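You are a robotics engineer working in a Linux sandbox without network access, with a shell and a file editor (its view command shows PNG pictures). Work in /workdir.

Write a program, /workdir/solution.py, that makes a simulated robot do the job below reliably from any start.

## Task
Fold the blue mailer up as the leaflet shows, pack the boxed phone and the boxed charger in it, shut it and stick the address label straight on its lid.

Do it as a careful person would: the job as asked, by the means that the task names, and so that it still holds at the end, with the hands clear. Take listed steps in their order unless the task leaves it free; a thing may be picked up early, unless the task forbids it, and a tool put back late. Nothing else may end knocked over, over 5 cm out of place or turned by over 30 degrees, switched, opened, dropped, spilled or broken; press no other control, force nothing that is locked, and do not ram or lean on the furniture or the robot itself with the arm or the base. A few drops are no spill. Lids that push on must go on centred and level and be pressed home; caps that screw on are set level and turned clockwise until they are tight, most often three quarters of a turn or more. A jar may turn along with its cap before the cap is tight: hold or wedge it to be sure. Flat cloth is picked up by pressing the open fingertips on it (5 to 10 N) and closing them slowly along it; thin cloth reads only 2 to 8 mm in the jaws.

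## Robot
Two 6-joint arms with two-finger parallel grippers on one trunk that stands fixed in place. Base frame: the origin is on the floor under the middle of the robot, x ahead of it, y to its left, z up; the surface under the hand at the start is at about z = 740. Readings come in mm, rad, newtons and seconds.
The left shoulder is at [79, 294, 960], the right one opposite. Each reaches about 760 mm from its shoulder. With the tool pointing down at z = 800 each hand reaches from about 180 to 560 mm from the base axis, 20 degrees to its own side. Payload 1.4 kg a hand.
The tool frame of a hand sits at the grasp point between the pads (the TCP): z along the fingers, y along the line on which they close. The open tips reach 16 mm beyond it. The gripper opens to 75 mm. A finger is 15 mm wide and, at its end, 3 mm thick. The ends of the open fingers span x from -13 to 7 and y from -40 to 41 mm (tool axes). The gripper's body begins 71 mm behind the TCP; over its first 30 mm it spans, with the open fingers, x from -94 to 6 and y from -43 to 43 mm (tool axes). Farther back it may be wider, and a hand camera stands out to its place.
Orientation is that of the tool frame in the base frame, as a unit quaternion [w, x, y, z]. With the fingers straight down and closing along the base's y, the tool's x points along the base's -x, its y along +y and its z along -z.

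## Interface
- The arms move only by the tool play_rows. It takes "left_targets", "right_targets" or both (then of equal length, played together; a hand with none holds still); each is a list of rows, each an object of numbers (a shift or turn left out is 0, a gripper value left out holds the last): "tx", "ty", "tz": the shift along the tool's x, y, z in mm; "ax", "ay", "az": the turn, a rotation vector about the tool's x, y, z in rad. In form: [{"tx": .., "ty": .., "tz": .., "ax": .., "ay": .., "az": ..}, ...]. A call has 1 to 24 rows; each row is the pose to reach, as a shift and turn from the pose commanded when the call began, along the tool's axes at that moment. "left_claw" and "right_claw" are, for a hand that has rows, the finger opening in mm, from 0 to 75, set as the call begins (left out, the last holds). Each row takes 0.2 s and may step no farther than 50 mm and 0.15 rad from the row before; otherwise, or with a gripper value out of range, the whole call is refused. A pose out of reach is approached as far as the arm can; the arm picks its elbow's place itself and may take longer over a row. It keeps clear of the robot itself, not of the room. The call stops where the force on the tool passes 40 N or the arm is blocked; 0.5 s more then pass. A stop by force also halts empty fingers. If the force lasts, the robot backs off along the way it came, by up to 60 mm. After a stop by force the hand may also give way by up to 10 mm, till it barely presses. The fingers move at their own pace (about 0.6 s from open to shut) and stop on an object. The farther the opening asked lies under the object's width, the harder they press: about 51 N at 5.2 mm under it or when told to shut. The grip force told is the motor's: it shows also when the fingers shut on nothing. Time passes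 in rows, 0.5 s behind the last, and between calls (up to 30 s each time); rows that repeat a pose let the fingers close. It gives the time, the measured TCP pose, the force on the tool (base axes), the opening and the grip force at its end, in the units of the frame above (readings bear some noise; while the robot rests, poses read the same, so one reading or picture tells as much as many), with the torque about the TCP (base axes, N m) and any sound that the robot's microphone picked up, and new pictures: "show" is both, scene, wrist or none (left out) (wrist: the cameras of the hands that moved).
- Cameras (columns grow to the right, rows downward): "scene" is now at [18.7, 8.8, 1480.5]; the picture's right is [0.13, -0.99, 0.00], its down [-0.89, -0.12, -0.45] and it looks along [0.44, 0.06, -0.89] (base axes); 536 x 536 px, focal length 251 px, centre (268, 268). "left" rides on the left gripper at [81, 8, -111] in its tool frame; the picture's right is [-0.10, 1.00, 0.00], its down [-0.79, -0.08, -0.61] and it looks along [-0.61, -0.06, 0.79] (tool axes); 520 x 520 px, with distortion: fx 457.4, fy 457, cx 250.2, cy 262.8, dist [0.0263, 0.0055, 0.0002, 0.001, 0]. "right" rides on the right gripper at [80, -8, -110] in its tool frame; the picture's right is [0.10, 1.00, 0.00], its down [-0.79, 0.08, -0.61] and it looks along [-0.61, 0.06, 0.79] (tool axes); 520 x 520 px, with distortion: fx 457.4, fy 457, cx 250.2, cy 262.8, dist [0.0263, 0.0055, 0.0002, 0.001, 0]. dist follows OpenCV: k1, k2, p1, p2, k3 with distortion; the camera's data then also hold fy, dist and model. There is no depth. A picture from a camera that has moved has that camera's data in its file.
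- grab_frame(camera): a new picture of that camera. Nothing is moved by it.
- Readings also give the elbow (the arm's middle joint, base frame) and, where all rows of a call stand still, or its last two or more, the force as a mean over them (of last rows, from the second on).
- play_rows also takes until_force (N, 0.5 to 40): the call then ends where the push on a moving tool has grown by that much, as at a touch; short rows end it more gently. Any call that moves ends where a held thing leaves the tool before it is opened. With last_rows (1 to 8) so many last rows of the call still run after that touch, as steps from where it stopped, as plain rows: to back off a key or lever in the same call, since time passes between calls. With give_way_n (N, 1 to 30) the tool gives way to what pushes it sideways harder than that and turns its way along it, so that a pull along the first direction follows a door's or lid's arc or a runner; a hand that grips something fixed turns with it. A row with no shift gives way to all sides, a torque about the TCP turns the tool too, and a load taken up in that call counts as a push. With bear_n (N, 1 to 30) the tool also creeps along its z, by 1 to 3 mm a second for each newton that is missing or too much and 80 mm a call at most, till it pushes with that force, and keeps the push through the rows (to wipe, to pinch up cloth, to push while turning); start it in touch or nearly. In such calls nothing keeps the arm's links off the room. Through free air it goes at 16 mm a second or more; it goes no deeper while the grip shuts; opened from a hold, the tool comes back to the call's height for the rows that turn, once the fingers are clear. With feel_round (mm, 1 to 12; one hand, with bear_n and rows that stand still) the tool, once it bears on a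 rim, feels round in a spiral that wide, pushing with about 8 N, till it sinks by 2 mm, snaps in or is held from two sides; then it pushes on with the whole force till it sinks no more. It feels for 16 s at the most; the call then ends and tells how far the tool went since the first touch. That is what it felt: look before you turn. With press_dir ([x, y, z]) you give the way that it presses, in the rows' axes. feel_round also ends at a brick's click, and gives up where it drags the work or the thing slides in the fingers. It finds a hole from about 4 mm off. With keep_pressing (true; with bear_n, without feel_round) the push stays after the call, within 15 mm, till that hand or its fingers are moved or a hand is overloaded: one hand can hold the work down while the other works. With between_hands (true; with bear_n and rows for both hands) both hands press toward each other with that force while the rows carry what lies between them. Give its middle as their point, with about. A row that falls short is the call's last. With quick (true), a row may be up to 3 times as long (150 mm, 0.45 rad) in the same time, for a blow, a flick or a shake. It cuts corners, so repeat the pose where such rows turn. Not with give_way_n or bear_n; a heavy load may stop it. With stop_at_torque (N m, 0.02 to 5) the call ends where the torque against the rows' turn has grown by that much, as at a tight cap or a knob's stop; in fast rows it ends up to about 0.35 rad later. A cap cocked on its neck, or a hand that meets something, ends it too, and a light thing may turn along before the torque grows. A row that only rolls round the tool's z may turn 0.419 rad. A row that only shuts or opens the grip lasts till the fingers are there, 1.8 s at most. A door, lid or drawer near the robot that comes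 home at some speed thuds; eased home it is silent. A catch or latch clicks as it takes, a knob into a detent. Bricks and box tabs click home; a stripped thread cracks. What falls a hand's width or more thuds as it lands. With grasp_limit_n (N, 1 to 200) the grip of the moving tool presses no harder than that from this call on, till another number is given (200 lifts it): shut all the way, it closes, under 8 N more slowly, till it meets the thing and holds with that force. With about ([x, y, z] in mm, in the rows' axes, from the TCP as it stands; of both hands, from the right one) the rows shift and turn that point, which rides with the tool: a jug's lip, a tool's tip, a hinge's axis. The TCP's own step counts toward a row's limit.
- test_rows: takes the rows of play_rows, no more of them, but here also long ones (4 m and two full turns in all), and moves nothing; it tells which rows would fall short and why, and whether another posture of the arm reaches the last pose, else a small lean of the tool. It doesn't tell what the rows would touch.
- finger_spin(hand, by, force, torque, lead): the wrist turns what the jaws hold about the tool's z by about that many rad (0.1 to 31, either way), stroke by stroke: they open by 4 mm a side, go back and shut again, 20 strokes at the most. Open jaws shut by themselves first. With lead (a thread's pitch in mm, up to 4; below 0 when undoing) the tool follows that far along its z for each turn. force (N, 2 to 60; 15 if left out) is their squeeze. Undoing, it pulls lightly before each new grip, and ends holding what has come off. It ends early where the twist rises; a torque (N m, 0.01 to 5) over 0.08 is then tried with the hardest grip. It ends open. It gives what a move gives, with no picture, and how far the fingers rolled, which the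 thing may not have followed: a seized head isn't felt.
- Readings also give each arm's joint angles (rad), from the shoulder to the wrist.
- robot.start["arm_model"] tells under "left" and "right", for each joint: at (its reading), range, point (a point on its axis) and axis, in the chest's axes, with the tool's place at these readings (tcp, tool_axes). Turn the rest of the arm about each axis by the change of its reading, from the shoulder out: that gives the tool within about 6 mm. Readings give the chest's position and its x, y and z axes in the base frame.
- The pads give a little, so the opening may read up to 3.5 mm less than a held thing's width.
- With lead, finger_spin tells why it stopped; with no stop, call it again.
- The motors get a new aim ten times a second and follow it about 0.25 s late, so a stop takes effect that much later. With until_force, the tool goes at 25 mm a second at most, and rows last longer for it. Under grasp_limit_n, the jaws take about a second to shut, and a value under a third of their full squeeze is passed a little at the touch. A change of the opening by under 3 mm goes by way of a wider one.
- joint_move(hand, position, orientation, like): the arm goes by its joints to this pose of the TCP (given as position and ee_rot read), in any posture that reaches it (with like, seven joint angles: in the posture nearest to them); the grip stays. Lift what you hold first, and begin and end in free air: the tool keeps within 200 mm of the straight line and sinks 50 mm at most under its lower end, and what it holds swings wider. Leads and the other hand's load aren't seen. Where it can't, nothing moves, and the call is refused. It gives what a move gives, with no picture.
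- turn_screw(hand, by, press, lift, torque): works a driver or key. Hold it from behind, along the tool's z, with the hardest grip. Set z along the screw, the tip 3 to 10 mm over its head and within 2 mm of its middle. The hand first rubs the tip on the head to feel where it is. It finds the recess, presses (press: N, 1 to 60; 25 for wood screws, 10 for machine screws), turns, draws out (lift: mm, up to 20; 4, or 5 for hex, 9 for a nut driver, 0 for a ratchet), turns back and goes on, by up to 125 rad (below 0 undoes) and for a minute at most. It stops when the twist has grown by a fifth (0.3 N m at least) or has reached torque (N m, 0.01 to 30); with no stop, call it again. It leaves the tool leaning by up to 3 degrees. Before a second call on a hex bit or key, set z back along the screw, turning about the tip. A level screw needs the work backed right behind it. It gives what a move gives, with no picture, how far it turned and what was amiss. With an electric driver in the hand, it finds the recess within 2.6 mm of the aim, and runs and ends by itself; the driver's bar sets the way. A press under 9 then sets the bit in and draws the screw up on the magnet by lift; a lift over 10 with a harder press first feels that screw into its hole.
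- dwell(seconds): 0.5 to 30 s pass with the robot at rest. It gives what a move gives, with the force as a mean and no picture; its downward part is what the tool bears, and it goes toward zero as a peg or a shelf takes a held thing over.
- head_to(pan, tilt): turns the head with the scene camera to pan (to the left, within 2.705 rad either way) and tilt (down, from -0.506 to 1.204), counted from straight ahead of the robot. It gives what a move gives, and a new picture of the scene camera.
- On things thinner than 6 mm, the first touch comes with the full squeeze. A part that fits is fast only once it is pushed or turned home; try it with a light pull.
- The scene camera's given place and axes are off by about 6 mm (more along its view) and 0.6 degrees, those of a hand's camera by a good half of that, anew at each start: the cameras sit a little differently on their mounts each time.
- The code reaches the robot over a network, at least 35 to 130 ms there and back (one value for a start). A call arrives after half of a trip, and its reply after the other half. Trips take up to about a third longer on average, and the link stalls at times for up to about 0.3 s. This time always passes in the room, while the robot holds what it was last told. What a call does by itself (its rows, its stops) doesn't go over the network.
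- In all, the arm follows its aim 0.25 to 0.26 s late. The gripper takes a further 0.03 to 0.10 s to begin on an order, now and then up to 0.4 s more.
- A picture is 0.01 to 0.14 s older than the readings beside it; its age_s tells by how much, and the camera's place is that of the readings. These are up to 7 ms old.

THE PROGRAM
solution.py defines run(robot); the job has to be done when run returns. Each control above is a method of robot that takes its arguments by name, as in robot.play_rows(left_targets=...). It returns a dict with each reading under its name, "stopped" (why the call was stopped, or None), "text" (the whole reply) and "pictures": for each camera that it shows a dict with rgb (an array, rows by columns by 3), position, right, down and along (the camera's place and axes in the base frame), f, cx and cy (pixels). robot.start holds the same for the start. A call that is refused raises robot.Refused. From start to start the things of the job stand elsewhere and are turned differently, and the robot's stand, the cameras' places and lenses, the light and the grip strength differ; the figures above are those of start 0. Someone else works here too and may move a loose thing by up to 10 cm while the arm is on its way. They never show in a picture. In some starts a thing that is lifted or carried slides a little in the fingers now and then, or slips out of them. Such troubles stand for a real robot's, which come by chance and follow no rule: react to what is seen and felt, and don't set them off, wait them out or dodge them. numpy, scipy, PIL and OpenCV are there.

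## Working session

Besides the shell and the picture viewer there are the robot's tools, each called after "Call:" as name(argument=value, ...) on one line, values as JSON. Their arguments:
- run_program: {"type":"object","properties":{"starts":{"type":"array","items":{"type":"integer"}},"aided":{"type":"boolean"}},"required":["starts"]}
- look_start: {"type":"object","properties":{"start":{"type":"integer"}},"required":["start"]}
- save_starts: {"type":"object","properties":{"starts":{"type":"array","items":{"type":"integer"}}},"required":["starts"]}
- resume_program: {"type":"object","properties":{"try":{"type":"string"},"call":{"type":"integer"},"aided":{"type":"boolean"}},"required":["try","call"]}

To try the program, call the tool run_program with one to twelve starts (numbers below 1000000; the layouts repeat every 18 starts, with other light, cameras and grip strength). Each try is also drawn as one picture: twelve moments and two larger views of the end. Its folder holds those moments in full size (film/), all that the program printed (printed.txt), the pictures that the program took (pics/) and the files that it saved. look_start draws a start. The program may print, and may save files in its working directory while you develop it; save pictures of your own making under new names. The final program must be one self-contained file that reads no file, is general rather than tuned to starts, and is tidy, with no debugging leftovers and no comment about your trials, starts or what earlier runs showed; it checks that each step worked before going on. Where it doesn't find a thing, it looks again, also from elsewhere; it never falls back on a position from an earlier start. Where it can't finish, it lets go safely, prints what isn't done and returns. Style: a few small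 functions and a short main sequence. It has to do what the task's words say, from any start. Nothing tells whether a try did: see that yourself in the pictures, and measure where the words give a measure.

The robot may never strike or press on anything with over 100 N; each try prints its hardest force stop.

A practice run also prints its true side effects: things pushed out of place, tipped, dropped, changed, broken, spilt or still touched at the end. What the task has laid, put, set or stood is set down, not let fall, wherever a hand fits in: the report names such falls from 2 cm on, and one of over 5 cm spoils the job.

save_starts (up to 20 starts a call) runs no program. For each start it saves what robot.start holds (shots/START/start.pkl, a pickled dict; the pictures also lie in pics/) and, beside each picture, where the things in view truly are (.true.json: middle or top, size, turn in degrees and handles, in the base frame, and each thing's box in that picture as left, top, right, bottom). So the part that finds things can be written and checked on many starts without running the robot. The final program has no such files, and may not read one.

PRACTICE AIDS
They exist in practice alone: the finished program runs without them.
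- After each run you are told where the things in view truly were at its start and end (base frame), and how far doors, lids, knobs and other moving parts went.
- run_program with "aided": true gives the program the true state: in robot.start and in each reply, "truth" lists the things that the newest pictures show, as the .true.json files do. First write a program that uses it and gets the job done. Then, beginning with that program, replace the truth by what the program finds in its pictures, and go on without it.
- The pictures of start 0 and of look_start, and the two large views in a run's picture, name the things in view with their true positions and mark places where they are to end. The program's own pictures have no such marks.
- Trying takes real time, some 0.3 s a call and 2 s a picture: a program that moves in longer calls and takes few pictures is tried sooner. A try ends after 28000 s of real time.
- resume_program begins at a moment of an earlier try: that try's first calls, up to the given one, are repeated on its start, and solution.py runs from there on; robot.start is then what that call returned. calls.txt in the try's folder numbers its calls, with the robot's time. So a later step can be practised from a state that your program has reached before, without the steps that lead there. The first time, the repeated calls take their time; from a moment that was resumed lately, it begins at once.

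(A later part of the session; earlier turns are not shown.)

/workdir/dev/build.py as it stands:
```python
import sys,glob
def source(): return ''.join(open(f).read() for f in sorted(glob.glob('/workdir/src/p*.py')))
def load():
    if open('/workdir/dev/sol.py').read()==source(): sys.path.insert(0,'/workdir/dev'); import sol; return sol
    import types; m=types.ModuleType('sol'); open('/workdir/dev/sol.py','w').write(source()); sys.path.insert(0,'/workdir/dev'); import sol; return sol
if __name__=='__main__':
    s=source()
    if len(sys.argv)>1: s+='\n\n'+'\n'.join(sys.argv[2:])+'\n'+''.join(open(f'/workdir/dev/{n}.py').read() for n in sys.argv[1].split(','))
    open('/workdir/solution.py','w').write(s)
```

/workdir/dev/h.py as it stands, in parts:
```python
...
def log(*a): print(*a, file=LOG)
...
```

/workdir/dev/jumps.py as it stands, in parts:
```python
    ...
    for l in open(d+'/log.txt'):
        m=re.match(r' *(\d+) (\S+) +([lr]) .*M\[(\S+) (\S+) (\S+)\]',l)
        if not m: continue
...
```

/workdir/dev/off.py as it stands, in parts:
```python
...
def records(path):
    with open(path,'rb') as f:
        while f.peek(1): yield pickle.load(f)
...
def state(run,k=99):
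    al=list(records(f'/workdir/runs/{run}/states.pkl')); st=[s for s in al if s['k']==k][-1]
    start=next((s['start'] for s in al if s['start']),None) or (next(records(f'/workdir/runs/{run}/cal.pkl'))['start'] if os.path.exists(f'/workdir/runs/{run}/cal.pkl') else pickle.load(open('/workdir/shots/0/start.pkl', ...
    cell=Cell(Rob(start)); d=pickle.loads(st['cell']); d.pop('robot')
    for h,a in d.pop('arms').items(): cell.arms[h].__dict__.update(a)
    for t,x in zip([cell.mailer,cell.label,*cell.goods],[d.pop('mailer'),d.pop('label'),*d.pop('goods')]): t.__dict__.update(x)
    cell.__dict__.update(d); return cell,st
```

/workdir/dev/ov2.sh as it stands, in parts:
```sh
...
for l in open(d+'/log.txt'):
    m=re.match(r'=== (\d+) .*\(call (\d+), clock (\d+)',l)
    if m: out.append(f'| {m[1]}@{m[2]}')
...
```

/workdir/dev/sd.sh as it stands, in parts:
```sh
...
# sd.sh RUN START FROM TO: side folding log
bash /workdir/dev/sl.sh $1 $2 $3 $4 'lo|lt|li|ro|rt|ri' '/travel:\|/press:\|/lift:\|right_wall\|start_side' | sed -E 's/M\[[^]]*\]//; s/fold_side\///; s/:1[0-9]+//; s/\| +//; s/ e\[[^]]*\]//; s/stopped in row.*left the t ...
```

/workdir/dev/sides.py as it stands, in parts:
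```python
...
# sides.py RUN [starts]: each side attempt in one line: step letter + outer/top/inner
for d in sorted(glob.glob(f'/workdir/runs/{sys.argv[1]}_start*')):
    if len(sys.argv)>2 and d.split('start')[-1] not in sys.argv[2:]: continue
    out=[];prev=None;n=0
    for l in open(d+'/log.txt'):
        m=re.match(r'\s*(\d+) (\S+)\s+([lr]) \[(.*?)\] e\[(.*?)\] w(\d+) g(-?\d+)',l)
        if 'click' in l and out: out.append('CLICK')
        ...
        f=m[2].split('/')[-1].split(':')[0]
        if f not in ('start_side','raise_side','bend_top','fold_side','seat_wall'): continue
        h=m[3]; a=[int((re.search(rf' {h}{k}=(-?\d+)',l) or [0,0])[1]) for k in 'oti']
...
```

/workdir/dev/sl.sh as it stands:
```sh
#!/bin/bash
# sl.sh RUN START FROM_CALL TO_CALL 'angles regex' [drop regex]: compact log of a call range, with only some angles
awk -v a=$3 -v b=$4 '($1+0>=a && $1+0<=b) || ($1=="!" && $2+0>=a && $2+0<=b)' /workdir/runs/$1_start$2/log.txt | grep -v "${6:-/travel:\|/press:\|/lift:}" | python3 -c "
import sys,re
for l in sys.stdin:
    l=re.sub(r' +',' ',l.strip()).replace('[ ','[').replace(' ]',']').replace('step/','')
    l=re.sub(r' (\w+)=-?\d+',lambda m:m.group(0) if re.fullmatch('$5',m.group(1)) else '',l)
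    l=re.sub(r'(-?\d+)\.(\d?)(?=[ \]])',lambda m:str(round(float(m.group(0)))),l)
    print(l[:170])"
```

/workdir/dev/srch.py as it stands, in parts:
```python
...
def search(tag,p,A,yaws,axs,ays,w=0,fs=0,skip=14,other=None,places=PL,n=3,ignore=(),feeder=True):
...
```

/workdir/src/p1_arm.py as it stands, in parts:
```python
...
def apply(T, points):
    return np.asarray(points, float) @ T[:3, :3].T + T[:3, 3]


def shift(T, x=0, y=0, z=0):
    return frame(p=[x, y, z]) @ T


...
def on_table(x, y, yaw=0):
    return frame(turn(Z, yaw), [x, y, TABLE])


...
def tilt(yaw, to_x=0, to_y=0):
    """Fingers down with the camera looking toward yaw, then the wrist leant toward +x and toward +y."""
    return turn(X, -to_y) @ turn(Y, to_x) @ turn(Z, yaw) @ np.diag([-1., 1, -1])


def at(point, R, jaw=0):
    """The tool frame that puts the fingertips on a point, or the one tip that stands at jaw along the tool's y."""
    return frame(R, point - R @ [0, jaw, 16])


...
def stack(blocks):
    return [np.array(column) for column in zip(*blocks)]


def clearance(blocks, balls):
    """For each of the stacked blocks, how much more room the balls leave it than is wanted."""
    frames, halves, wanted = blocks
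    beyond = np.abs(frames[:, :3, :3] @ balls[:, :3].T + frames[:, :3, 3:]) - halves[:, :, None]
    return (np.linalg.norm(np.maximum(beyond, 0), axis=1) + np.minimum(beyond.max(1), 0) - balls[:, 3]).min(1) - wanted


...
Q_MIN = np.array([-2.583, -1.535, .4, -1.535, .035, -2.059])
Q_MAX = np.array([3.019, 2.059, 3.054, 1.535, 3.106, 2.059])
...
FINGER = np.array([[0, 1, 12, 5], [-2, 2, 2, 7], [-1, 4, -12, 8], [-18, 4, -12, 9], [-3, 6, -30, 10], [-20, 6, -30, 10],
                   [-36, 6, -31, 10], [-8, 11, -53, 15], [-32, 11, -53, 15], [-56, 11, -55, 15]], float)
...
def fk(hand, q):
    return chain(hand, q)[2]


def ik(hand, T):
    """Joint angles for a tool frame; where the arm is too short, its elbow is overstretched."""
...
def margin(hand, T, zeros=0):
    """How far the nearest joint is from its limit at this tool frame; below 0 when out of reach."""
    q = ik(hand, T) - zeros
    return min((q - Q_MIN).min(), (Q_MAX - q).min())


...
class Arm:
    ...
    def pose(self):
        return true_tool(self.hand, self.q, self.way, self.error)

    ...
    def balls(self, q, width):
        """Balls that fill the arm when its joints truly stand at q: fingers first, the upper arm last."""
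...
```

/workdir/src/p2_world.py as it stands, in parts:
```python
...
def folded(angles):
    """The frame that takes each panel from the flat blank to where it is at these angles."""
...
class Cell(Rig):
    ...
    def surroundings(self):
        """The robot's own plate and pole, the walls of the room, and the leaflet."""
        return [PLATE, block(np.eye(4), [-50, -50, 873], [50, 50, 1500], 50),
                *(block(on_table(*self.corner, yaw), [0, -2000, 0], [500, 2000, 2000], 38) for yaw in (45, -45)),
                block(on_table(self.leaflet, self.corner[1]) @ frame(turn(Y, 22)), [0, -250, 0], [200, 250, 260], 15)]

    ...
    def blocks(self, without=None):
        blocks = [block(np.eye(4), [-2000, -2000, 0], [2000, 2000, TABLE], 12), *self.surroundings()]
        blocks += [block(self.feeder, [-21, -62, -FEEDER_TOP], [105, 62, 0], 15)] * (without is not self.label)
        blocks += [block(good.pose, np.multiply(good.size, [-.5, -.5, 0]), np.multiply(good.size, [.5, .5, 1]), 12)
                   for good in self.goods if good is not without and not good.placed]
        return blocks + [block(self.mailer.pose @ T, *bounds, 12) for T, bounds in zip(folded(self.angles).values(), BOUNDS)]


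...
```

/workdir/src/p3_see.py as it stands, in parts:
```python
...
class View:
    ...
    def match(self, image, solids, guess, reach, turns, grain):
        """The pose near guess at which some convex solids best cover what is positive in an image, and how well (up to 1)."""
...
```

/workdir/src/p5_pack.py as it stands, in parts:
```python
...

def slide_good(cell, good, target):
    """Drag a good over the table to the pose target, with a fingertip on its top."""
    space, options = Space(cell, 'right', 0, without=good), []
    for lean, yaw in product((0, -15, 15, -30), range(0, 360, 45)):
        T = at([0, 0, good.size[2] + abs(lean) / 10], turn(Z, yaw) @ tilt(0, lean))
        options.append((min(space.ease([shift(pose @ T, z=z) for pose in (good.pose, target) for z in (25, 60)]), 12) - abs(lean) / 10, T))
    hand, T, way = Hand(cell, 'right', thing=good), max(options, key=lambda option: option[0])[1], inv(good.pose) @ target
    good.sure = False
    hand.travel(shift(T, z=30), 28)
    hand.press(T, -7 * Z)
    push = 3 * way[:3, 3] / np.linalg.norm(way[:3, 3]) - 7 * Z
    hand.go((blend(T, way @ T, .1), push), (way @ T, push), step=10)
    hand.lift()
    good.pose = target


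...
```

```bash
cd /workdir; sed -n '/^class Hand/,/^def approach/p' src/p2_world.py; sed -n '/^def approach/,/^def [a-z]*(/p' src/p3_see.py | head -30; sed -n 1,75p src/p2_world.py
```

```text
class Hand:
    """A hand that is moved in the frame of a thing; with side -1 that frame is mirrored, left for right."""

    def __init__(self, cell, name, side=1, thing=None):
        self.cell, self.name, self.arm, self.thing = cell, name, cell.arms[name], thing or cell.mailer
        self.flip = np.diag([1., side, 1, 1])

    def world(self, T):
        return self.cell.eased(self.name, self.thing.pose @ self.flip @ T @ self.flip)

    def local(self, T):
        return self.flip @ inv(self.thing.pose) @ T @ self.flip

    @property
    def pose(self):
        return self.local(self.arm.pose)

    @property
    def goal(self):
        return self.local(self.arm.goal)

    def tip(self, jaw=0):
        return apply(self.pose, [0, jaw, 16])

    def path(self, *items):
        """Poses, each alone or paired with the force (and torque) that the fingertips are to exert, in the base frame."""
        R = (self.thing.pose @ self.flip)[:3, :3]
        pairs = [item if isinstance(item, tuple) else (item, NIL) for item in items]
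        return [(self.world(T), np.r_[R @ push[:3], self.flip[1, 1] * R @ np.r_[push, NIL][3:6]]) for T, push in pairs]

    def go(self, *items, **options):
        self.cell.move({self.name: self.path(*items)}, **options)

    def travel(self, T, jaws=None, **options):
        travel(self.cell, self.name, self.world(T), jaws, **options)

    def press(self, T, push, within=6):
        """Lower the fingertips to T and bear on them; if they land too far off, do it again with that allowed for."""
        push, spot = np.array(push, float), apply(T, 16 * Z)
        for last in (False, False, True):
            self.go(shift(T, z=6), step=10, settle=1)
            self.go(shift(T, z=-1), (shift(T, z=-1), .15 * push), (T, .4 * push), (T, push), step=3.5)
            miss = (self.tip() - spot)[:2]
            if last or np.linalg.norm(miss) < within:
                break
            self.go(T, shift(T, z=12), step=6)
            T = shift(T, *np.clip(-.7 * miss, -7, 7))

    def lift(self, height=25):
        self.go(self.pose, shift(self.pose, z=8), shift(self.pose, z=height), step=15)

    def follow(self, T, push, tries=3, within=2.2, **options):
        """Move to T against springy card, pushing harder for what the tips still miss; returns the push."""
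        for _ in range(tries):
            self.go((T, push), step=8, **options)
            miss, options = apply(T, 16 * Z) - self.tip(), {}
            if np.linalg.norm(miss) < within:
                break
            push = push + miss * [.22, .22, .4]
            push /= max(1, np.linalg.norm(push) / 12)
        return push
def approach(hand, T, jaws):
    """Go to a pose near the mailer, and make sure that it is still there."""
    hand.travel(T, jaws)
    if not hand.cell.held and has_moved(hand.cell, hand.name):
        raise Trouble('the mailer has moved')


# ---------------------------------------------------------------- calibration

def calibration_poses(cell, hand, count=10):
    """Poses of a hand over the working place, as unlike as can be, from which its camera sees much of the flat blank."""
    start, s, chance = cell.robot.start, SIDE[hand], np.random.default_rng(0)
    mount, space = inv(read_tool(start, hand)) @ camera_frame(start['pictures'][hand]), Space(cell, hand, 75)
    outline, good = apply(cell.mailer.pose, EDGE_POINT[EDGE_CREASE == 0][::2]), []
    for yaw, to_x, to_y, x, y, z in chance.uniform([-100, -30, -15, -100, -100, 70], [100, 20, 45, 100, 200, 190], (700, 6)):
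        T = at(apply(cell.place, [x, y * s, z]), tilt(yaw * s, to_x, to_y * s))
        u, v = project(start['pictures'][hand], apply(inv(T @ mount), outline)).T
        shown = ((np.abs(u - 260) < np.where(v < 190, 240, 90)) & (v > 20) & (v < 390)).sum()
        if shown > 50 and margin(hand, T) > .15 and space.room(ik(hand, T)).min() > 20:
            good.append((shown, T))
    poses = [T for _, T in sorted(good, key=lambda option: -option[0])[:max(40, len(good) // 2)]]
    joints, chosen = np.array([ik(hand, T) for T in poses]) * [2, 2, 2, 1.5, 1.5, 1], [0]
    while len(chosen) < count:
        chosen.append(cdist(joints, joints[chosen]).min(1).argmax())
    return sorted((poses[k] for k in chosen), key=lambda T: ik(hand, T)[5])


def settle_view(view, T, reaches):
    """Move one view's camera until the flat blank's outline fits; returns the edges and their median miss."""
    flat, x = dict.fromkeys(PANELS, 0), np.zeros(6)


# ---------------------------------------------------------------- the things

def blank():
    """Each panel's parent, a point of its crease, the way it runs from there, and its outline on the flat blank.

    The mailer's frame lies under the middle of its base, with x toward the lid; the card is 3 mm thick.
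    """
    whole = {'base': (None, 0, 1, [(-51.6, 93.2), (51.6, 93.2)]),
             'front': ('base', -51.6, -1, [(-104.2, 3.5), (-107, 8.3), (-114.6, 10.7), (-114.6, 90), (-51.6, 90)]),
             'back': ('base', 51.6, 1, [(51.6, 90), (114.2, 90)]),
             'lid': ('back', 114.2, 1, [(114.2, 82.5), (215, 82.5)]),
             'tuck': ('lid', 215, 1, [(215, 77.3), (251, 77.3), (261, 74.3), (268, 67.3), (271, 57)])}
    panels = {name: (parent, x * X, way * X, np.array(half + [(a, -b) for a, b in half[::-1]]))
              for name, (parent, x, way, half) in whole.items()}
    for s in (1, -1):
        for name, parent, outline in (
                ('front ear', 'front', [(-112.8, 90), (-111.5, 112), (-98, 137), (-58, 137), (-54.5, 132), (-55, 90)]),
                ('back ear', 'back', [(55, 90), (54.5, 132), (58, 137), (98, 137), (111.5, 112), (112.8, 90)]),
                ('wing', 'lid', [(116, 82.5), (120.3, 97), (127.3, 110.5), (139.5, 124), (158, 136), (188.3, 136), (207.2, 82.5)]),
                ('outer', 'base', [(-53, 93.2), (-53, 156.3), (53, 156.3), (53, 93.2)]),
                ('top', ('outer', s), [(-48.4, 156.3), (-48.2, 163), (48.2, 163), (48.4, 156.3)]),
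                ('inner', ('top', s), [(-48.2, 163), (-46, 223.3), (46, 223.3), (48.2, 163)])):
            panels[name, s] = (parent, outline[0][1] * s * Y, s * Y, (np.array(outline) * [1, s])[::s])
    return panels


PANELS = blank()
BOUNDS = np.array([[[*outline.min(0), 0], [*outline.max(0), 3]] for *_, outline in PANELS.values()])
ENDS = {'back': 1, 'front': -1}
SEATED = {'outer': 89.6, 'top': 88, 'inner': 91, 'front ear': 89.4, 'back ear': 89.4}     # the angles of a finished side
GOODS = {'phone': (128, 56, 19), 'charger': (78, 46, 20)}
LABEL, FEEDER_TOP, LID_TOP = (80, 60, 0), 75, 63.5
LABEL_SPOT = -21        # how far left of the lid's middle the leaflet shows the label


def folded(angles):
    """The frame that takes each panel from the flat blank to where it is at these angles."""
    frames = {}
    for name, (parent, point, way, _) in PANELS.items():
        R, pivot = turn(way[1] * X - way[0] * Y, angles.get(name, 0)), point + 1.5 * Z
        frames[name] = frames.get(parent, np.eye(4)) @ frame(R, pivot - R @ pivot)
    return frames


class Thing:
    """Something on the table; its pose, once it is found, lies under its middle, with x along its length."""

    def __init__(self, name, size=None, pose=None):
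        self.name, self.size, self.pose = name, size, pose
        self.sure = self.placed = False     # whether it has been seen since it was last handled, and seen in its final place


class Cell(Rig):
    """The arms, and what is known of everything around them."""

    def __init__(self, robot):
        super().__init__(robot)
        self.mailer, self.label = Thing('mailer'), Thing('label', LABEL)
        self.goods = [Thing(name, size) for name, size in GOODS.items()]
        self.angles = dict.fromkeys(list(PANELS)[1:], 0.)
        self.scene_error, self.held, self.seated = np.zeros(6), None, set()
        self.corner = self.leaflet = self.front = self.feeder = self.place = None

    def surroundings(self):
        """The robot's own plate and pole, the walls of the room, and the leaflet."""
        return [PLATE, block(np.eye(4), [-50, -50, 873], [50, 50, 1500], 50),
                *(block(on_table(*self.corner, yaw), [0, -2000, 0], [500, 2000, 2000], 38) for yaw in (45, -45)),
                block(on_table(self.leaflet, self.corner[1]) @ frame(turn(Y, 22)), [0, -250, 0], [200, 250, 260], 15)]

    def eased(self, hand, T):
        """The tool frame T, leant a little about the fingertips if that keeps the arm off its limits and its surroundings."""
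        def strain(T):
            room = clearance(blocks, arm.balls(ik(hand, T), 40))
```

```bash
cd /workdir; bash dev/sl.sh 095 53 392 450 'F|B|rbe|rw|Lid' '/travel:\|/press:\|/lift:' | sed -E 's/fold_ear\///; s/:1[0-9]+//; s/\| +//; s/ w[0-9]+ g[0-9]+//' | cut -c1-120; echo; bash dev/sl.sh 095 36 223 247 'F|B|rbe|rw|Lid' '/travel:\|/press:\|/lift:' | sed -E 's/fold_ear\///; s/:1[0-9]+//; s/\| +//; s/ w[0-9]+ g[0-9]+//' | cut -c1-120
```

```text
392 TRACK ['s', 'r'] err [2 2 0] rt:4/-0 rfe:81/84 lo:-3/0 F:83/83 li:4/0 (1.9s)
395 right_wall r [55 -120 122] e[1 2 0] r10 M[374 35 5] rbe=-7 F=83 B=88 rw=19
396 right_wall r [71 -163 135] e[-1 -1 -2] r7 M[374 35 5] rbe=-7 F=83 B=82 rw=6
400 fold_ear r [73 -125 16] e[-8 -11 -4] r20 M[374 35 5] rbe=-7 F=83 B=82 rw=6
401 fold_ear r [68 -126 18] e[-1 -3 -2] r9 M[374 35 5] rbe=-3 F=83 B=82 rw=6
402 follow:547 r [66 -125 35] e[14 0 15] r5 M[374 35 5] rbe=37 F=83 B=82 rw=6
403 follow:547 r [61 -126 44] e[8 -1 24] r15 M[374 35 5] rbe=16 F=83 B=81 rw=6
404 follow:547 r [45 -134 24] e[-8 -9 4] r20 M[374 35 5] rbe=16 F=83 B=81 rw=6
405 follow:547 r [22 -127 13] e[-13 -7 -9] r4 M[374 35 5] rbe=26 F=83 B=78 rw=6
406 follow:547 r [36 -114 35] e[0 6 13] r5 M[375 36 6] rbe=18 F=83 B=65 rw=6
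407 follow:547 r [42 -119 27] e[7 1 5] r2 M[375 36 6] rbe=9 F=83 B=65 rw=6
408 follow:547 r [19 -102 28] e[-6 7 3] r7 M[375 36 6] rbe=12 F=83 B=65 rw=6
409 follow:547 r [24 -108 22] e[-1 1 -3] r7 M[375 36 6] rbe=12 F=83 B=65 rw=6
410 follow:547 r [22 -92 26] e[-2 3 -1] r9 M[375 36 6] rbe=12 F=83 B=65 rw=6
411 fold_ear r [45 -64 24] e[3 -1 -2] r5 M[375 36 6] rbe=10 F=83 B=65 rw=6
412 fold_ear r [2 -83 70] e[0 0 -2] r7 M[375 36 6] rbe=12 F=76 B=65 rw=6
416 right_wall r [42 -123 112] e[-12 -1 -10] r3 M[375 36 6] rbe=12 F=76 B=82 rw=6
417 right_wall r [67 -164 131] e[-5 -2 -6] r3 M[375 36 6] rbe=12 F=76 B=78 rw=5
421 TRACK ['s', 'r'] err [1 2 0] ri:3/-0 rt:4/-0 rbe/12 li:3/0 B:78/78 (1.8s)
425 fold_ear r [53 -135 4] e[-28 -20 -16] r27 M[375 36 6] rbe=12 F=76 B=78 rw=5
426 fold_ear r [57 -136 4] e[-13 -13 -16] r6 M[375 36 6] rbe=12 F=76 B=76 rw=5
427 follow:547 r [55 -130 26] e[2 -4 6] r11 M[375 36 6] rbe=16 F=76 B=74 rw=5
428 follow:547 r [56 -127 32] e[4 -1 12] r14 M[375 36 6] rbe=16 F=76 B=74 rw=5
429 follow:547 r [34 -130 19] e[-19 -5 -1] r14 M[375 36 6] rbe=16 F=76 B=74 rw=5
430 follow:547 r [25 -121 18] e[-10 -1 -4] r7 M[375 36 6] rbe=16 F=76 B=74 rw=5
431 follow:547 r [32 -120 22] e[-3 0 0] r4 M[375 36 6] rbe=14 F=76 B=62 rw=5
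432 follow:547 r [20 -103 26] e[-6 6 1] r9 M[375 36 6] rbe=12 F=76 B=61 rw=5
433 follow:547 r [27 -106 24] e[1 3 -1] r1 M[375 36 6] rbe=12 F=76 B=61 rw=5
434 follow:547 r [24 -90 27] e[0 5 -1] r5 M[375 36 6] rbe=12 F=76 B=61 rw=5
435 fold_ear r [45 -62 24] e[3 1 -3] r6 M[375 36 6] rbe=7 F=76 B=61 rw=5
436 fold_ear r [5 -83 70] e[3 0 -2] r6 M[375 36 6] rbe=12 F=76 B=61 rw=5
440 right_wall r [47 -122 119] e[-7 0 -3] r4 M[375 36 6] rbe=12 F=76 B=82 rw=7
441 right_wall r [65 -165 128] e[-7 -3 -9] r5 M[375 36 6] rbe=12 F=76 B=81 rw=6
445 TRACK ['s', 'r'] err [1 2 0] ri:3/-0 rt:4/0 rbe/12 B:80/81 (1.9s)

223 TRACK ['s', 'r'] err [2 3 0] rt:3/-0 ro:-4/0 rfe:82/84 F:84/83 (1.9s)
226 right_wall r [58 -119 122] e[4 3 0] r13 M[373 38 2] rbe=-8 F=83 rw=22 B=87
227 right_wall r [69 -164 134] e[-3 -2 -3] r2 M[373 38 2] rbe=-8 F=83 rw=7 B=84
230 fold_ear r [80 -114 22] e[0 0 2] r6 M[373 38 2] rbe=-8 F=83 rw=7 B=84
231 fold_ear r [73 -122 22] e[3 1 2] r16 M[373 38 2] rbe=-8 F=83 rw=7 B=84
232 follow:547 r [53 -127 20] e[0 -2 0] r10 M[373 38 2] rbe=12 F=83 rw=7 B=84
233 follow:547 r [38 -122 21] e[2 -1 -1] r11 M[373 38 2] rbe=40 F=83 rw=7 B=86
234 follow:547 r [24 -108 26] e[-2 1 2] r7 M[373 38 2] rbe=73 F=83 rw=7 B=86
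235 follow:547 r [23 -94 27] e[-1 1 0] r4 M[373 38 2] rbe=95 F=83 rw=7 B=85
236 fold_ear r [45 -66 25] e[2 -2 -2] r6 M[373 38 2] rbe=164 F=83 rw=7 B=69
237 fold_ear r [5 -85 74] e[3 -2 2] r6 M[373 38 2] rbe=85 F=78 rw=7 B=69
241 right_wall r [56 -120 122] e[2 2 0] r9 M[373 38 2] rbe=85 F=78 rw=23 B=87
242 right_wall r [70 -165 136] e[-2 -3 -1] r6 M[373 38 2] rbe=85 F=78 rw=8 B=84
247 TRACK ['s', 'r'] err [1 2 0] rt:4/-0 ro:-5/0 rbe:84/85 B:83/84 Tk:0/-4 (1.7s)
```

```bash
cd /workdir; bash dev/sl.sh 095 51 62 202 'F|B' '/travel:\|/press:\|/lift:\|together\|find' | sed -E 's/:1[0-9]+//; s/\| +//; s/ l \[/[/' | cut -c1-110 | tail -42 | head -30; echo; bash dev/sl.sh 095 36 59 91 'F|B' '/travel:\|/lift:\|together\|find' | sed -E 's/:1[0-9]+//; s/\| +//; s/ l \[/[/' | cut -c1-110 | tail -9
```

```text
99 line_up/slide_mailer[6 231 1] e[-3 1 1] w0 g41 r8 M[305 39 -1]
99 line_up/slide_mailer r [-33 -223 0] e[-12 -2 0] w0 g0 r6 M[305 39 -1]
108 TRACK ['s', 'l', 'r'] err [2 0 0] (1.2s)
112 TRACK ['s', 'l'] err [2 0 0] (0.5s)
115 TRACK ['s', 'r'] err [1 -2 0] (0.5s)
120 line_up/slide_mailer[2 224 2] e[-3 -3 2] w0 g44 r5 M[308 34 0]
120 line_up/slide_mailer r [6 -231 0] e[-10 -6 0] w0 g44 r12 M[308 34 0]
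121 line_up/slide_mailer[2 225 1] e[-3 -2 1] w0 g44 r7 M[311 34 0]
121 line_up/slide_mailer r [13 -230 0] e[-4 -5 0] w0 g44 r8 M[311 34 0]
130 TRACK ['s', 'l', 'r'] err [1 0 0] (0.7s)
134 TRACK ['s', 'l'] err [2 -1 0] (0.5s)
138 pry_front[-80 37 1] e[1 0 0] w72 g21 r20 M[311 34 0]
139 pry_front[-78 34 11] e[2 -4 -1] w58 g0 r17 M[312 33 1]
140 pry_front[-68 34 15] e[6 1 -4] w42 g0 r17 M[311 32 1]
141 pry_front[-70 34 21] e[0 -1 3] w48 g0 r2 M[311 32 1]
142 pry_front[-85 32 84] e[-2 0 -1] w70 g0 r5 M[311 32 1]
147 TRACK ['s', 'l', 'r'] err [2 0 0] F:-0/1 Lid:4/0 (1.7s)
151 TRACK ['s', 'l'] err [2 -1 0] (0.5s)
155 pry_front[-83 36 2] e[-1 -2 1] w59 g4 r20 M[312 32 1]
156 pry_front[-83 36 2] e[-1 -2 1] w57 g6 r20 M[312 32 1]
157 pry_front[-83 36 2] e[-1 -2 1] w57 g6 r21 M[312 32 1]
158 pry_front[-80 34 10] e[3 -2 0] w56 g0 r17 M[312 32 1]
159 pry_front[-70 35 15] e[6 1 -4] w43 g0 r17 M[311 31 1]
160 pry_front[-73 34 20] e[-1 -1 2] w49 g0 r2 M[311 31 1]
161 pry_front[-87 31 84] e[-2 -1 0] w69 g0 r7 M[311 31 1]
166 TRACK ['s', 'l', 'r'] err [2 0 0] F:-1/0 Lid:4/0 Tk:-3/-0 (1.7s)
170 TRACK ['s', 'l'] err [1 -1 0] (0.5s)
174 pry_front[-82 37 1] e[0 0 0] w71 g20 r18 M[311 31 1]
175 pry_front[-82 33 11] e[-1 -4 -1] w59 g0 r18 M[312 31 1]
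176 pry_front[-71 33 14] e[6 1 -5] w42 g0 r14 M[310 30 2]

79 TRACK ['s', 'l'] err [2 2 0] (0.5s)
81 pry_front/press:533[-81 46 4] e[-1 1 -2] w75 g0 r4 M[370 39 5] F=13
82 pry_front/press:534[-84 46 0] e[-3 0 0] w74 g0 r18 M[370 39 5] F=13
83 pry_front[-87 45 0] e[-6 0 -1] w59 g10 r18 M[369 39 4] F=14
84 pry_front[-84 46 10] e[2 1 -1] w59 g9 r17 M[369 39 4] F=30
85 pry_front[-76 46 25] e[3 0 5] w46 g16 r14 M[370 39 5] F=56
86 pry_front[-76 45 23] e[0 -1 4] w52 g0 r2 M[374 38 4] F=24
87 pry_front[-90 46 85] e[-2 0 0] w70 g0 r6 M[371 40 5] F=22
91 TRACK ['s', 'l', 'r'] err [1 2 0] F:22/22 (1.7s)
```

```bash
cd /workdir; cat dev/off.py | head -40; sed -n '75,130p' src/p2_world.py; sed -n '/^def find_room/,/^def /p' src/p3_see.py
```

```text
"""offline helpers: revive dumped views / states"""
import build,pickle,glob,sys,time,os; S=build.load(); from sol import *
np.set_printoptions(precision=1,suppress=True,linewidth=200)
def records(path):
    with open(path,'rb') as f:
        while f.peek(1): yield pickle.load(f)
def revive(d,start):
    v=View.__new__(View); v.__dict__.update(d); v.sort(*table_tint(start['pictures'][v.name])); return v
class Rob:
    def __init__(s,start): s.start=start
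def calibrated(run):
    d=next(records(f'/workdir/runs/{run}/cal.pkl')); c=Cell(Rob(d['start'])); views=[revive(v,d['start']) for v in d['views']]
    c.mailer.pose=d['pose']; return c,views,d
def state(run,k=99):
    al=list(records(f'/workdir/runs/{run}/states.pkl')); st=[s for s in al if s['k']==k][-1]
    start=next((s['start'] for s in al if s['start']),None) or (next(records(f'/workdir/runs/{run}/cal.pkl'))['start'] if os.path.exists(f'/workdir/runs/{run}/cal.pkl') else pickle.load(open('/workdir/shots/0/start.pkl','rb')))
    cell=Cell(Rob(start)); d=pickle.loads(st['cell']); d.pop('robot')
    for h,a in d.pop('arms').items(): cell.arms[h].__dict__.update(a)
    for t,x in zip([cell.mailer,cell.label,*cell.goods],[d.pop('mailer'),d.pop('label'),*d.pop('goods')]): t.__dict__.update(x)
    cell.__dict__.update(d); return cell,st
            room = clearance(blocks, arm.balls(ik(hand, T), 40))
            return max(8 - 100 * margin(hand, T, arm.error[:6]), 0) + np.maximum(-9 - room, 0).sum() / 4

        arm, blocks = self.arms[hand], stack(self.surroundings())
        for _ in range(12):
            if strain(T) > 0:
                T = min((at(apply(T, 16 * Z), turn(axis, way) @ T[:3, :3]) for axis in (X, Y, Z) for way in (-2, 2)), key=strain)
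        return T

    def blocks(self, without=None):
        blocks = [block(np.eye(4), [-2000, -2000, 0], [2000, 2000, TABLE], 12), *self.surroundings()]
        blocks += [block(self.feeder, [-21, -62, -FEEDER_TOP], [105, 62, 0], 15)] * (without is not self.label)
        blocks += [block(good.pose, np.multiply(good.size, [-.5, -.5, 0]), np.multiply(good.size, [.5, .5, 1]), 12)
                   for good in self.goods if good is not without and not good.placed]
        return blocks + [block(self.mailer.pose @ T, *bounds, 12) for T, bounds in zip(folded(self.angles).values(), BOUNDS)]


# ---------------------------------------------------------------- getting about

FOLDED = -.35, 1.85, 1.4, 1.57, 0       # the joints of an arm that is out of the way, but for the first
# Places to try on a way: so far back along the fingers, then so far ahead, to the hand's own side, and up.
DETOURS = ((0, 0, 0, 40), (0, 0, 0, 90), (0, 0, 0, 160), (45, 0, 0, 0), (110, 0, 0, 0), (0, 0, 90, 0), (0, -40, 0, 70),
           (30, 0, 130, 60), (30, -80, 40, 110), (30, -60, 200, 40), (60, -40, 120, 170))


class Space:
    """What one arm has to keep clear of."""

    def __init__(self, cell, hand, width, without=None):
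        self.hand, self.arm, self.width = hand, cell.arms[hand], width
        self.blocks, self.other = stack(cell.blocks(without)), cell.arms[OTHER[hand]].shape

    def room(self, q):
        """The room that is left to each obstacle, beyond what is wanted, at joint angles q."""
        balls = self.arm.balls(q, self.width)
        apart = cdist(balls[:, :3], self.other[:, :3]) - balls[:, 3:] - self.other[:, 3]
        return np.r_[clearance(self.blocks, balls), apart.min() - 25, apart[2 * len(FINGER):, 2 * len(FINGER):].min() - 50]

    def ease(self, poses, fixed=False):
        """How well the arm reaches all these poses, among all things or the fixed ones: above 0 if it does, 20 at best."""
        reach = 100 * min(margin(self.hand, T, self.arm.error[:6]) for T in poses) - 4
        return reach - 100 if reach < 0 else min(20, reach, *(self.room(ik(self.hand, T))[:7 if fixed else None].min() + 8 for T in poses))

    def route(self, start, goal):
        """Joint angles to pass from one tool frame to another: the shortest way that leaves the most room."""
        spots = [shift(T @ frame(p=-back * Z), x, y * SIDE[self.hand], z) for T in (start, goal) for back, x, y, z in DETOURS]
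        nodes = np.array([ik(self.hand, T) for T in [start, goal] + [T for T in spots if margin(self.hand, T) > .03]])
        cost, tried = 350 * cdist(nodes, nodes) + 30, set()
        while True:
            came, way = shortest_path(cost, indices=0, return_predecessors=True)[1], [1]
            while way[0]:
                way.insert(0, came[way[0]])
            new = set(zip(way, way[1:])) - tried
            if not new:
                return nodes[way]
            for a, b in new:
def find_room(cell, view):
    """Measure the table's corner, its front edge and the foot of the leaflet that stands across the corner."""
    middle = on_table(*cell.mailer.pose[:2, 3])
    plan = view.plan(view.table + view.card, middle, 130, 5) > .5
    plan = cv2.morphologyEx(cv2.morphologyEx(np.uint8(plan), cv2.MORPH_CLOSE, np.ones((3, 3))), cv2.MORPH_OPEN, np.ones((7, 7)))
    parts = cv2.connectedComponents(plan)[1]
    y, x = (np.array(np.nonzero(parts == parts[130, 130])) - 130) * 5 + middle[1::-1, 3:]
    left, right = np.percentile(x + y, 99.8), np.percentile(x - y, 99.8)
    cell.corner, cell.front = ((left + right) / 2, (left - right) / 2), np.percentile(x, 1)
    cell.leaflet = np.median([x[np.abs(y - cell.corner[1] - side) < 10].max() for side in range(-100, 101, 20)])


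def packed_pose(box, good, yaw=90):
```

```bash
cd /workdir; sed -n '/^class Arm/,/^class Rig/p' src/p1_arm.py; cat > /tmp/a.py <<'EOF'
from off import *
import sys
for run,k,ns in (('095_start53',7,(400,401,403,404,425,426,429)),('095_start36',7,(230,231,233))):
    c,st=state(run,k); print(run,c.corner,c.leaflet,c.front,c.mailer.pose[:2,3],[ (g.name,g.pose[:2,3]) for g in c.goods])
    for n,hand,who,gq,q,aq,way,wr,kw,F in records(f'/workdir/runs/{run}/servo.pkl'):
        if n in ns:
            a=c.arms[hand]; b=a.balls(q,0); bl=stack(c.blocks())
            room=clearance(bl,b)
            print(n,who,'gq',np.round(gq,2).tolist(),'dq',np.degrees(q-gq),'aim',np.degrees(aq-gq),'F',np.array(F),'room',room[:9].round(), 'mg %.2f %.2f'%(margin(hand,fk(hand,gq)),margin(hand,fk(hand,aq))))
EOF
cd dev; python3 -c "import build; build.load()"; cp /tmp/a.py a.py; python3 a.py
```

```text
class Arm:
    """One arm: where it truly is (pose), where it shall be (goal), and the pose commanded for that (aim)."""

    def __init__(self, hand, reply):
        self.hand, self.error, self.way, self.load = hand, ERROR_MEAN, np.zeros(6), np.zeros((0, 4))
        self.read(reply)
        self.rest(read_tool(reply, hand))

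    def read(self, reply):
        self.q = ik(self.hand, read_tool(reply, self.hand))
        self.width, self.grip = reply[self.hand + '_width'], reply[self.hand + '_finger_force']

    def rest(self, aim, sure=True):
        self.aim, self.goal_q, self.wrench, self.sure = aim, ik(self.hand, aim), np.zeros(6), sure
        self.goal = true_tool(self.hand, self.goal_q, self.way, self.error)

    @property
    def pose(self):
        return true_tool(self.hand, self.q, self.way, self.error)

    def motors(self, T):
        q = wanted = ik(self.hand, T)
        for _ in range(3):
            q = q + wanted - ik(self.hand, true_tool(self.hand, q, self.way, self.error))
        return q

    def command(self, T, wrench):
        """The aim under which the soft joints hold the tool at T while its fingertips exert the wrench."""
        q = self.motors(T)
        self.way = np.clip(self.way + (q - self.goal_q) / 1.5e-3, -1, 1)
        self.goal, self.goal_q, self.wrench = T, q, wrench
        points, axes, tool = chain(self.hand, q)
        give = (np.cross(axes, apply(tool, 16 * Z) - points) @ wrench[:3] + axes @ wrench[3:]) / STIFF
        give /= max(1, *gap(tool, fk(self.hand, q + give)) / [92, .3])
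        q = np.clip(q + DRAG * self.way + give, Q_MIN + .02, Q_MAX - .02)
        return shift(fk(self.hand, q), np.clip(-clearance(stack([PLATE]), self.balls(q, self.width))[0], 0, 20))

    def mend(self):
        """The aim that takes out what the joints still miss of their goal."""
        miss = self.goal_q - self.q
        back = (miss * self.way < 0) & (np.abs(miss) > 2e-3)
        step = miss * ((miss * self.way > 0) | back) - 1.6 * DRAG * self.way * back
        self.way = np.where(back, -self.way, self.way)
        return fk(self.hand, np.clip(ik(self.hand, self.aim) + np.clip(step, -.04, .04), Q_MIN + .02, Q_MAX - .02))

    def balls(self, q, width):
        """Balls that fill the arm when its joints truly stand at q: fingers first, the upper arm last."""
        points, axes, T = chain(self.hand, q)
        jaw = FINGER + [0, width / 2, 0, 0]
        tool = np.vstack([jaw, jaw * [1, -1, 1, 1], self.load, PALM * [1, SIDE[self.hand], 1, 1]])
        links = np.vstack([points[4] + SIDE[self.hand] * 45 * axes[4], np.linspace(points[3], points[2], 7),
                           np.linspace(points[2], points[1], 6)[1:-1]])
        return np.vstack([np.c_[apply(T, tool[:, :3]), tool[:, 3]], np.c_[links, np.full(len(links), 40)]])

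    @property
    def shape(self):
        return self.balls(ik(self.hand, self.pose), self.width)


class Rig:
095_start53 (np.float64(979.1775646859589), np.float64(66.63865839890786)) 669.1775646859589 199.17756468595888 [375.7  36.4] [('phone', array([ 368.7, -305.7])), ('charger', array([ 523.2, -212.1]))]
400 step/fold_ear:1218 gq [0.23, 1.61, 0.22, 1.57, 0.84, 0.29] dq [-1.1 -4.7 10.9 -4.6  0.5  0.5] aim [ 1.7  3.2 11.5 -3.3 -0.9  0.8] F [-2.4 -7.4 18.1] room [  5.  50. 158. 362.  11.  50. 445.  99.  -7.] mg -0.14 0.02
401 step/fold_ear:1219 gq [0.21, 1.54, 0.39, 1.53, 0.8, 0.25] dq [-0.1 -1.9  3.7 -2.3  0.9  0.2] aim [-0.3 -0.9  2.  -0.8 -0.2 -0.5] F [-8.7 -1.7  2. ] room [  6.  51. 159. 365.   9.  50. 447.  95.  -9.] mg -0.01 0.02
403 fold_ear/follow:547 gq [0.19, 1.22, 1.03, 1.09, 0.78, 0.32] dq [ 0.2 -4.1  0.9 -0.1  1.2 -1.5] aim [ 0.3  1.3  2.1  1.5  4.4 -0.7] F [-7.1 -0.2 13.7] room [ 30.  70. 159. 382.  20.  88. 447.  94.  19.] mg 0.44 0.42
404 fold_ear/follow:547 gq [0.19, 1.22, 1.03, 1.09, 0.78, 0.32] dq [ 0.2 -2.7  2.2  1.3  4.  -1.7] aim [ 0.3  2.9  2.7 -0.9  8.7 -1.6] F [-11.1  -2.5  16.7] room [ 12.  68. 159. 393.  24.  88. 454.  76.   0.] mg 0.44 0.46
425 step/fold_ear:1218 gq [0.24, 1.68, 0.05, 1.64, 0.85, 0.27] dq [-2.2 -5.3 17.3 -4.   0.3  0.2] aim [ 2.6  3.2 20.9 -7.4  1.8 -0.4] F [  7.6 -13.1  22.8] room [ -9.  47. 159. 373.  11.  48. 452.  83. -28.] mg 0.03 0.02
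426 step/fold_ear:1219 gq [0.22, 1.59, 0.26, 1.58, 0.82, 0.23] dq [-1.5 -1.7  8.5 -3.3  0.  -0.1] aim [-0.3 -0.9  8.9 -3.7 -0.2 -0.5] F [ 5.8 -1.2 -0.2] room [-11.  48. 160. 374.   4.  46. 454.  82. -28.] mg -0.14 0.02
429 fold_ear/follow:547 gq [0.2, 1.27, 0.93, 1.17, 0.79, 0.29] dq [ 0.3 -0.5  1.5  3.7  2.4 -0.1] aim [ 0.4  1.4  1.8 -1.1  4.2 -0.5] F [-13.   -1.3   5.8] room [  7.  64. 159. 391.  26.  78. 449.  74. -13.] mg 0.37 0.39
095_start36 (np.float64(971.9749407758428), np.float64(72.64806089138835)) 666.9749407758427 201.97494077584275 [375.5  40.3] [('phone', array([ 551.4, -157. ])), ('charger', array([ 366. , -281.1]))]
230 step/fold_ear:1218 gq [0.22, 1.36, 0.75, 1.25, 0.8, 0.43] dq [ 0.1  0.4 -1.2  1.1  0.  -0.4] aim [ 0.3  1.4 -0.8  1.3 -0.8 -0.5] F [ 5.8  0.5 -0.7] room [ 10.  59. 158. 363.   8.  57. 377.  -9. 114.] mg 0.28 0.26
231 step/fold_ear:1219 gq [0.19, 1.29, 0.9, 1.18, 0.77, 0.39] dq [ 0.1 -0.3 -0.2 -0.5 -0.  -0.5] aim [-0.3 -0.9  0.6 -0.4 -0.2 -0.5] F [15.5  2.5 -3.2] room [  9.  63. 160. 378.   2.  66. 387. -10. 101.] mg 0.35 0.36
233 fold_ear/follow:547 gq [0.19, 0.88, 1.73, 0.39, 0.75, 0.65] dq [-0.  -0.  -0.2 -0.   0.5 -0.4] aim [ 0.7 -0.8  0.8  0.5 -1.1  0.5] F [ 9.7 -2.1 -5. ] room [  9.  81. 159. 431.  47. 148. 386.  11.  61.] mg 0.71 0.69
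```

```bash
cd /workdir/dev; cat > a.py <<'EOF'
from off import *
c,st=state('095_start53',7)
def pose(angle,leaning,tilts,side):
    panel = folded({'back': leaning, ('back ear',1): angle})['back ear',1]
    T = at(apply(panel, [69, 125, -6]), tilt(*tilts)); T=shift(T, z=max(0, 20 - apply(T, 16 * Z)[2]))
    f=np.diag([1,side,1,1.]); return f@T@f
bl=stack(c.surroundings())
for tl in ((20,15,42),(20,22,42),(10,15,42),(0,20,42),(20,15,36),(30,20,42)):
  print(tl)
  for y in (10,40):
    row=[]
    for x in (355,365,375,385):
        for yaw in (-5,0,5):
            T=on_table(x,y,yaw)@pose(-34,78,tl,-1); a=c.arms['right']; b=a.balls(ik('right',T),0)
            row.append('%3.0f/%-3.0f'%(100*margin('right',T,a.error[:6]),clearance(bl,b)[3:5].min()+38))
        row.append('|')
    print('  ',y,' '.join(row),' low',(b[2*len(FINGER):,2]-b[2*len(FINGER):,3]).min().round()-740)
print(Q_MIN,Q_MAX)
EOF
python3 a.py; sed -n '/^def margin/,/^def /p' ../src/p1_arm.py; sed -n '/^def tilt/,/^def /p' ../src/p1_arm.py; grep -n "^PALM\|^FINGER" -A3 ../src/p1_arm.py
```

```text
(20, 15, 42)
   10  60/54   43/50   23/48  |  56/47   38/42   16/40  |  51/40   32/35    5/33  |  47/32   25/28  -19/29  |  low 22.0
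   40  66/77   48/73   27/71  |  62/70   42/66   19/64  |  57/63   37/58    7/56  |  52/56   30/51  -21/53  |  low 22.0
(20, 22, 42)
   10  32/45   12/43  -24/46  |  27/38    3/36  -29/45  |  21/31  -18/29  -36/44  |  13/24  -24/28  -44/44  |  low 16.0
   40  37/68   15/66  -23/70  |  32/61    5/59  -31/69  |  25/54  -17/53  -39/68  |  18/47  -25/51  -47/67  |  low 16.0
(10, 15, 42)
   10  59/57   42/53   22/51  |  55/49   37/46   15/44  |  50/42   31/38    3/37  |  45/35   24/31  -20/33  |  low 28.0
   40  65/80   47/76   26/74  |  61/73   41/69   17/67  |  56/66   35/62   -2/60  |  51/58   28/54  -23/57  |  low 28.0
(0, 20, 42)
   10  39/54   20/52  -12/52  |  34/47   12/45  -23/50  |  28/39    2/37  -31/49  |  22/32  -19/33  -39/48  |  low 29.0
   40  44/77   23/75  -18/76  |  39/70   15/68  -26/74  |  33/63    3/60  -34/73  |  26/55  -21/57  -42/72  |  low 29.0
(20, 15, 36)
   10  58/63   42/59   25/58  |  54/56   37/52   17/51  |  49/48   31/45    7/44  |  44/41   25/38  -18/38  |  low 32.0
   40  62/86   45/83   26/81  |  58/79   40/75   18/74  |  53/72   34/68    6/67  |  48/65   27/61  -21/63  |  low 32.0
(30, 20, 42)
   10  42/46   23/42   -3/41  |  37/39   16/35  -20/36  |  32/31    8/28  -27/35  |  26/24   -6/21  -35/35  |  low 14.0
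   40  47/69   27/65   -2/64  |  42/62   20/58  -21/60  |  37/54   11/51  -29/59  |  31/47   -9/44  -37/58  |  low 14.0
[-2.6 -1.5  0.4 -1.5  0.  -2.1] [3.  2.1 3.1 1.5 3.1 2.1]
def margin(hand, T, zeros=0):
    """How far the nearest joint is from its limit at this tool frame; below 0 when out of reach."""
    q = ik(hand, T) - zeros
    return min((q - Q_MIN).min(), (Q_MAX - q).min())


def true_tool(hand, q, way, error):
def tilt(yaw, to_x=0, to_y=0):
    """Fingers down with the camera looking toward yaw, then the wrist leant toward +x and toward +y."""
    return turn(X, -to_y) @ turn(Y, to_x) @ turn(Z, yaw) @ np.diag([-1., 1, -1])


def at(point, R, jaw=0):
134:FINGER = np.array([[0, 1, 12, 5], [-2, 2, 2, 7], [-1, 4, -12, 8], [-18, 4, -12, 9], [-3, 6, -30, 10], [-20, 6, -30, 10],
135-                   [-36, 6, -31, 10], [-8, 11, -53, 15], [-32, 11, -53, 15], [-56, 11, -55, 15]], float)
136:PALM = np.array([[x, y, -83, 22] for x in (-12, -44, -76) for y in (-28, 0, 28)]
137-                + [[-45, -47, -80, 16], [-45, 47, -80, 16], [-44, 0, -125, 33], [-44, 0, -168, 36], [88, 8, -121, 24],
138-                   [0, 0, -124, 9], [18, 2, -124, 9], [36, 4, -124, 9], [54, 6, -124, 9]], float)
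139-
```

```bash
cd /workdir; cat > dev/acts.py <<'EOF'
import sys,re,glob
# acts.py RUN [starts]: per step, the actions that ran and the mailer's true pose before each slide
for d in sorted(glob.glob(f'/workdir/runs/{sys.argv[1]}_start*')):
    if len(sys.argv)>2 and d.split('start')[-1] not in sys.argv[2:]: continue
    out=[];prev=None;M=''
    for l in open(d+'/log.txt'):
        m=re.match(r'=== (\d+)',l)
        if m: out.append('|'+m[1]); prev=None
        if 'TRACK' in l and 'err' in l and prev: prev='-'
        if 'TROUBLE' in l: out.append('T!')
        m=re.match(r'\s*(\d+) (\S+)\s+([lr]) \[',l)
        if m:
            f=m[2].split(':')[0].split('/'); a=None
            if 'together' in f: a='slide'
            elif 'slide_good' in f: a='good'
            elif f[0]=='step' and f[1]!='line_up' or f[0]=='fold_side': a='.'
            if a and a!=prev: out.append(a+(M if a=='slide' else '')); prev=a
            x=re.search(r'M\[(\S+) (\S+) (\S+)\]',l); M=f'({x[1]},{x[2]},{float(x[3]):.0f})' if x else ''
    print(d.split('start')[-1],re.sub(r'\|\d+ \. ','',' '.join(out)+' '))
EOF
python3 dev/acts.py 095
```

```text
36 . |11 good . |17 slide(469,80,11) 
37 |0 good good slide(463,248,-8) . . |3 . . . T! 
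39 |0 good slide(367,50,-6) . . |10 slide(355,-12,-2) slide(359,15,-1) . |13 slide(362,32,0) . |17 T! T! T! T! T! 
42 |0 slide(364,65,33) . . . slide(371,55,-5) . |9 slide(372,64,-4) . . . . T! 
44 |0 good slide(440,92,20) slide(405,34,11) . slide(361,41,-2) . slide(394,30,-6) . |5 slide(393,26,-2) slide(360,25,2) . . T! slide(384,20,-8) slide(387,31,-8) slide(389,42,-9) . |10 slide(396,53,-11) slide(398,60,-11) slide(400,65,-12) . T! slide(400,62,-11) good slide(404,76,-11) slide(407,87,-11) . |11 slide(407,96,-12) . |17 T! T! T! T! T! 
45 |0 good good slide(317,37,-30) . slide(338,-18,0) . T! good slide(363,-67,2) . . . T! 
47 |0 good slide(371,120,-27) slide(350,32,-5) . . slide(395,37,-2) slide(357,33,1) . T! . T! slide(379,27,-7) slide(382,35,-7) slide(384,44,-7) . T! slide(392,47,-11) slide(395,55,-11) slide(397,63,-12) . |10 slide(405,69,-16) slide(408,79,-16) slide(413,92,-17) . slide(419,105,-17) slide(419,105,-17) slide(419,105,-17) . |11 slide(419,105,-17) . |17 slide(370,38,0) 
49 |0 good good slide(410,77,-10) . . |1 slide(358,50,2) . . . . T! 
50 |0 good slide(403,11,-21) . . good slide(388,8,-12) . . |17 
51 |0 slide(295,89,37) slide(322,36,4) slide(305,39,-1) . . . . T! 
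52 |0 good good slide(413,56,36) slide(396,-15,2) . . |3 |10 slide(366,-25,-1) . . . . T! 
53 |0 good good good slide(362,111,-16) slide(358,38,-3) . . slide(395,35,-11) . . slide(376,35,7) . . T! 
```

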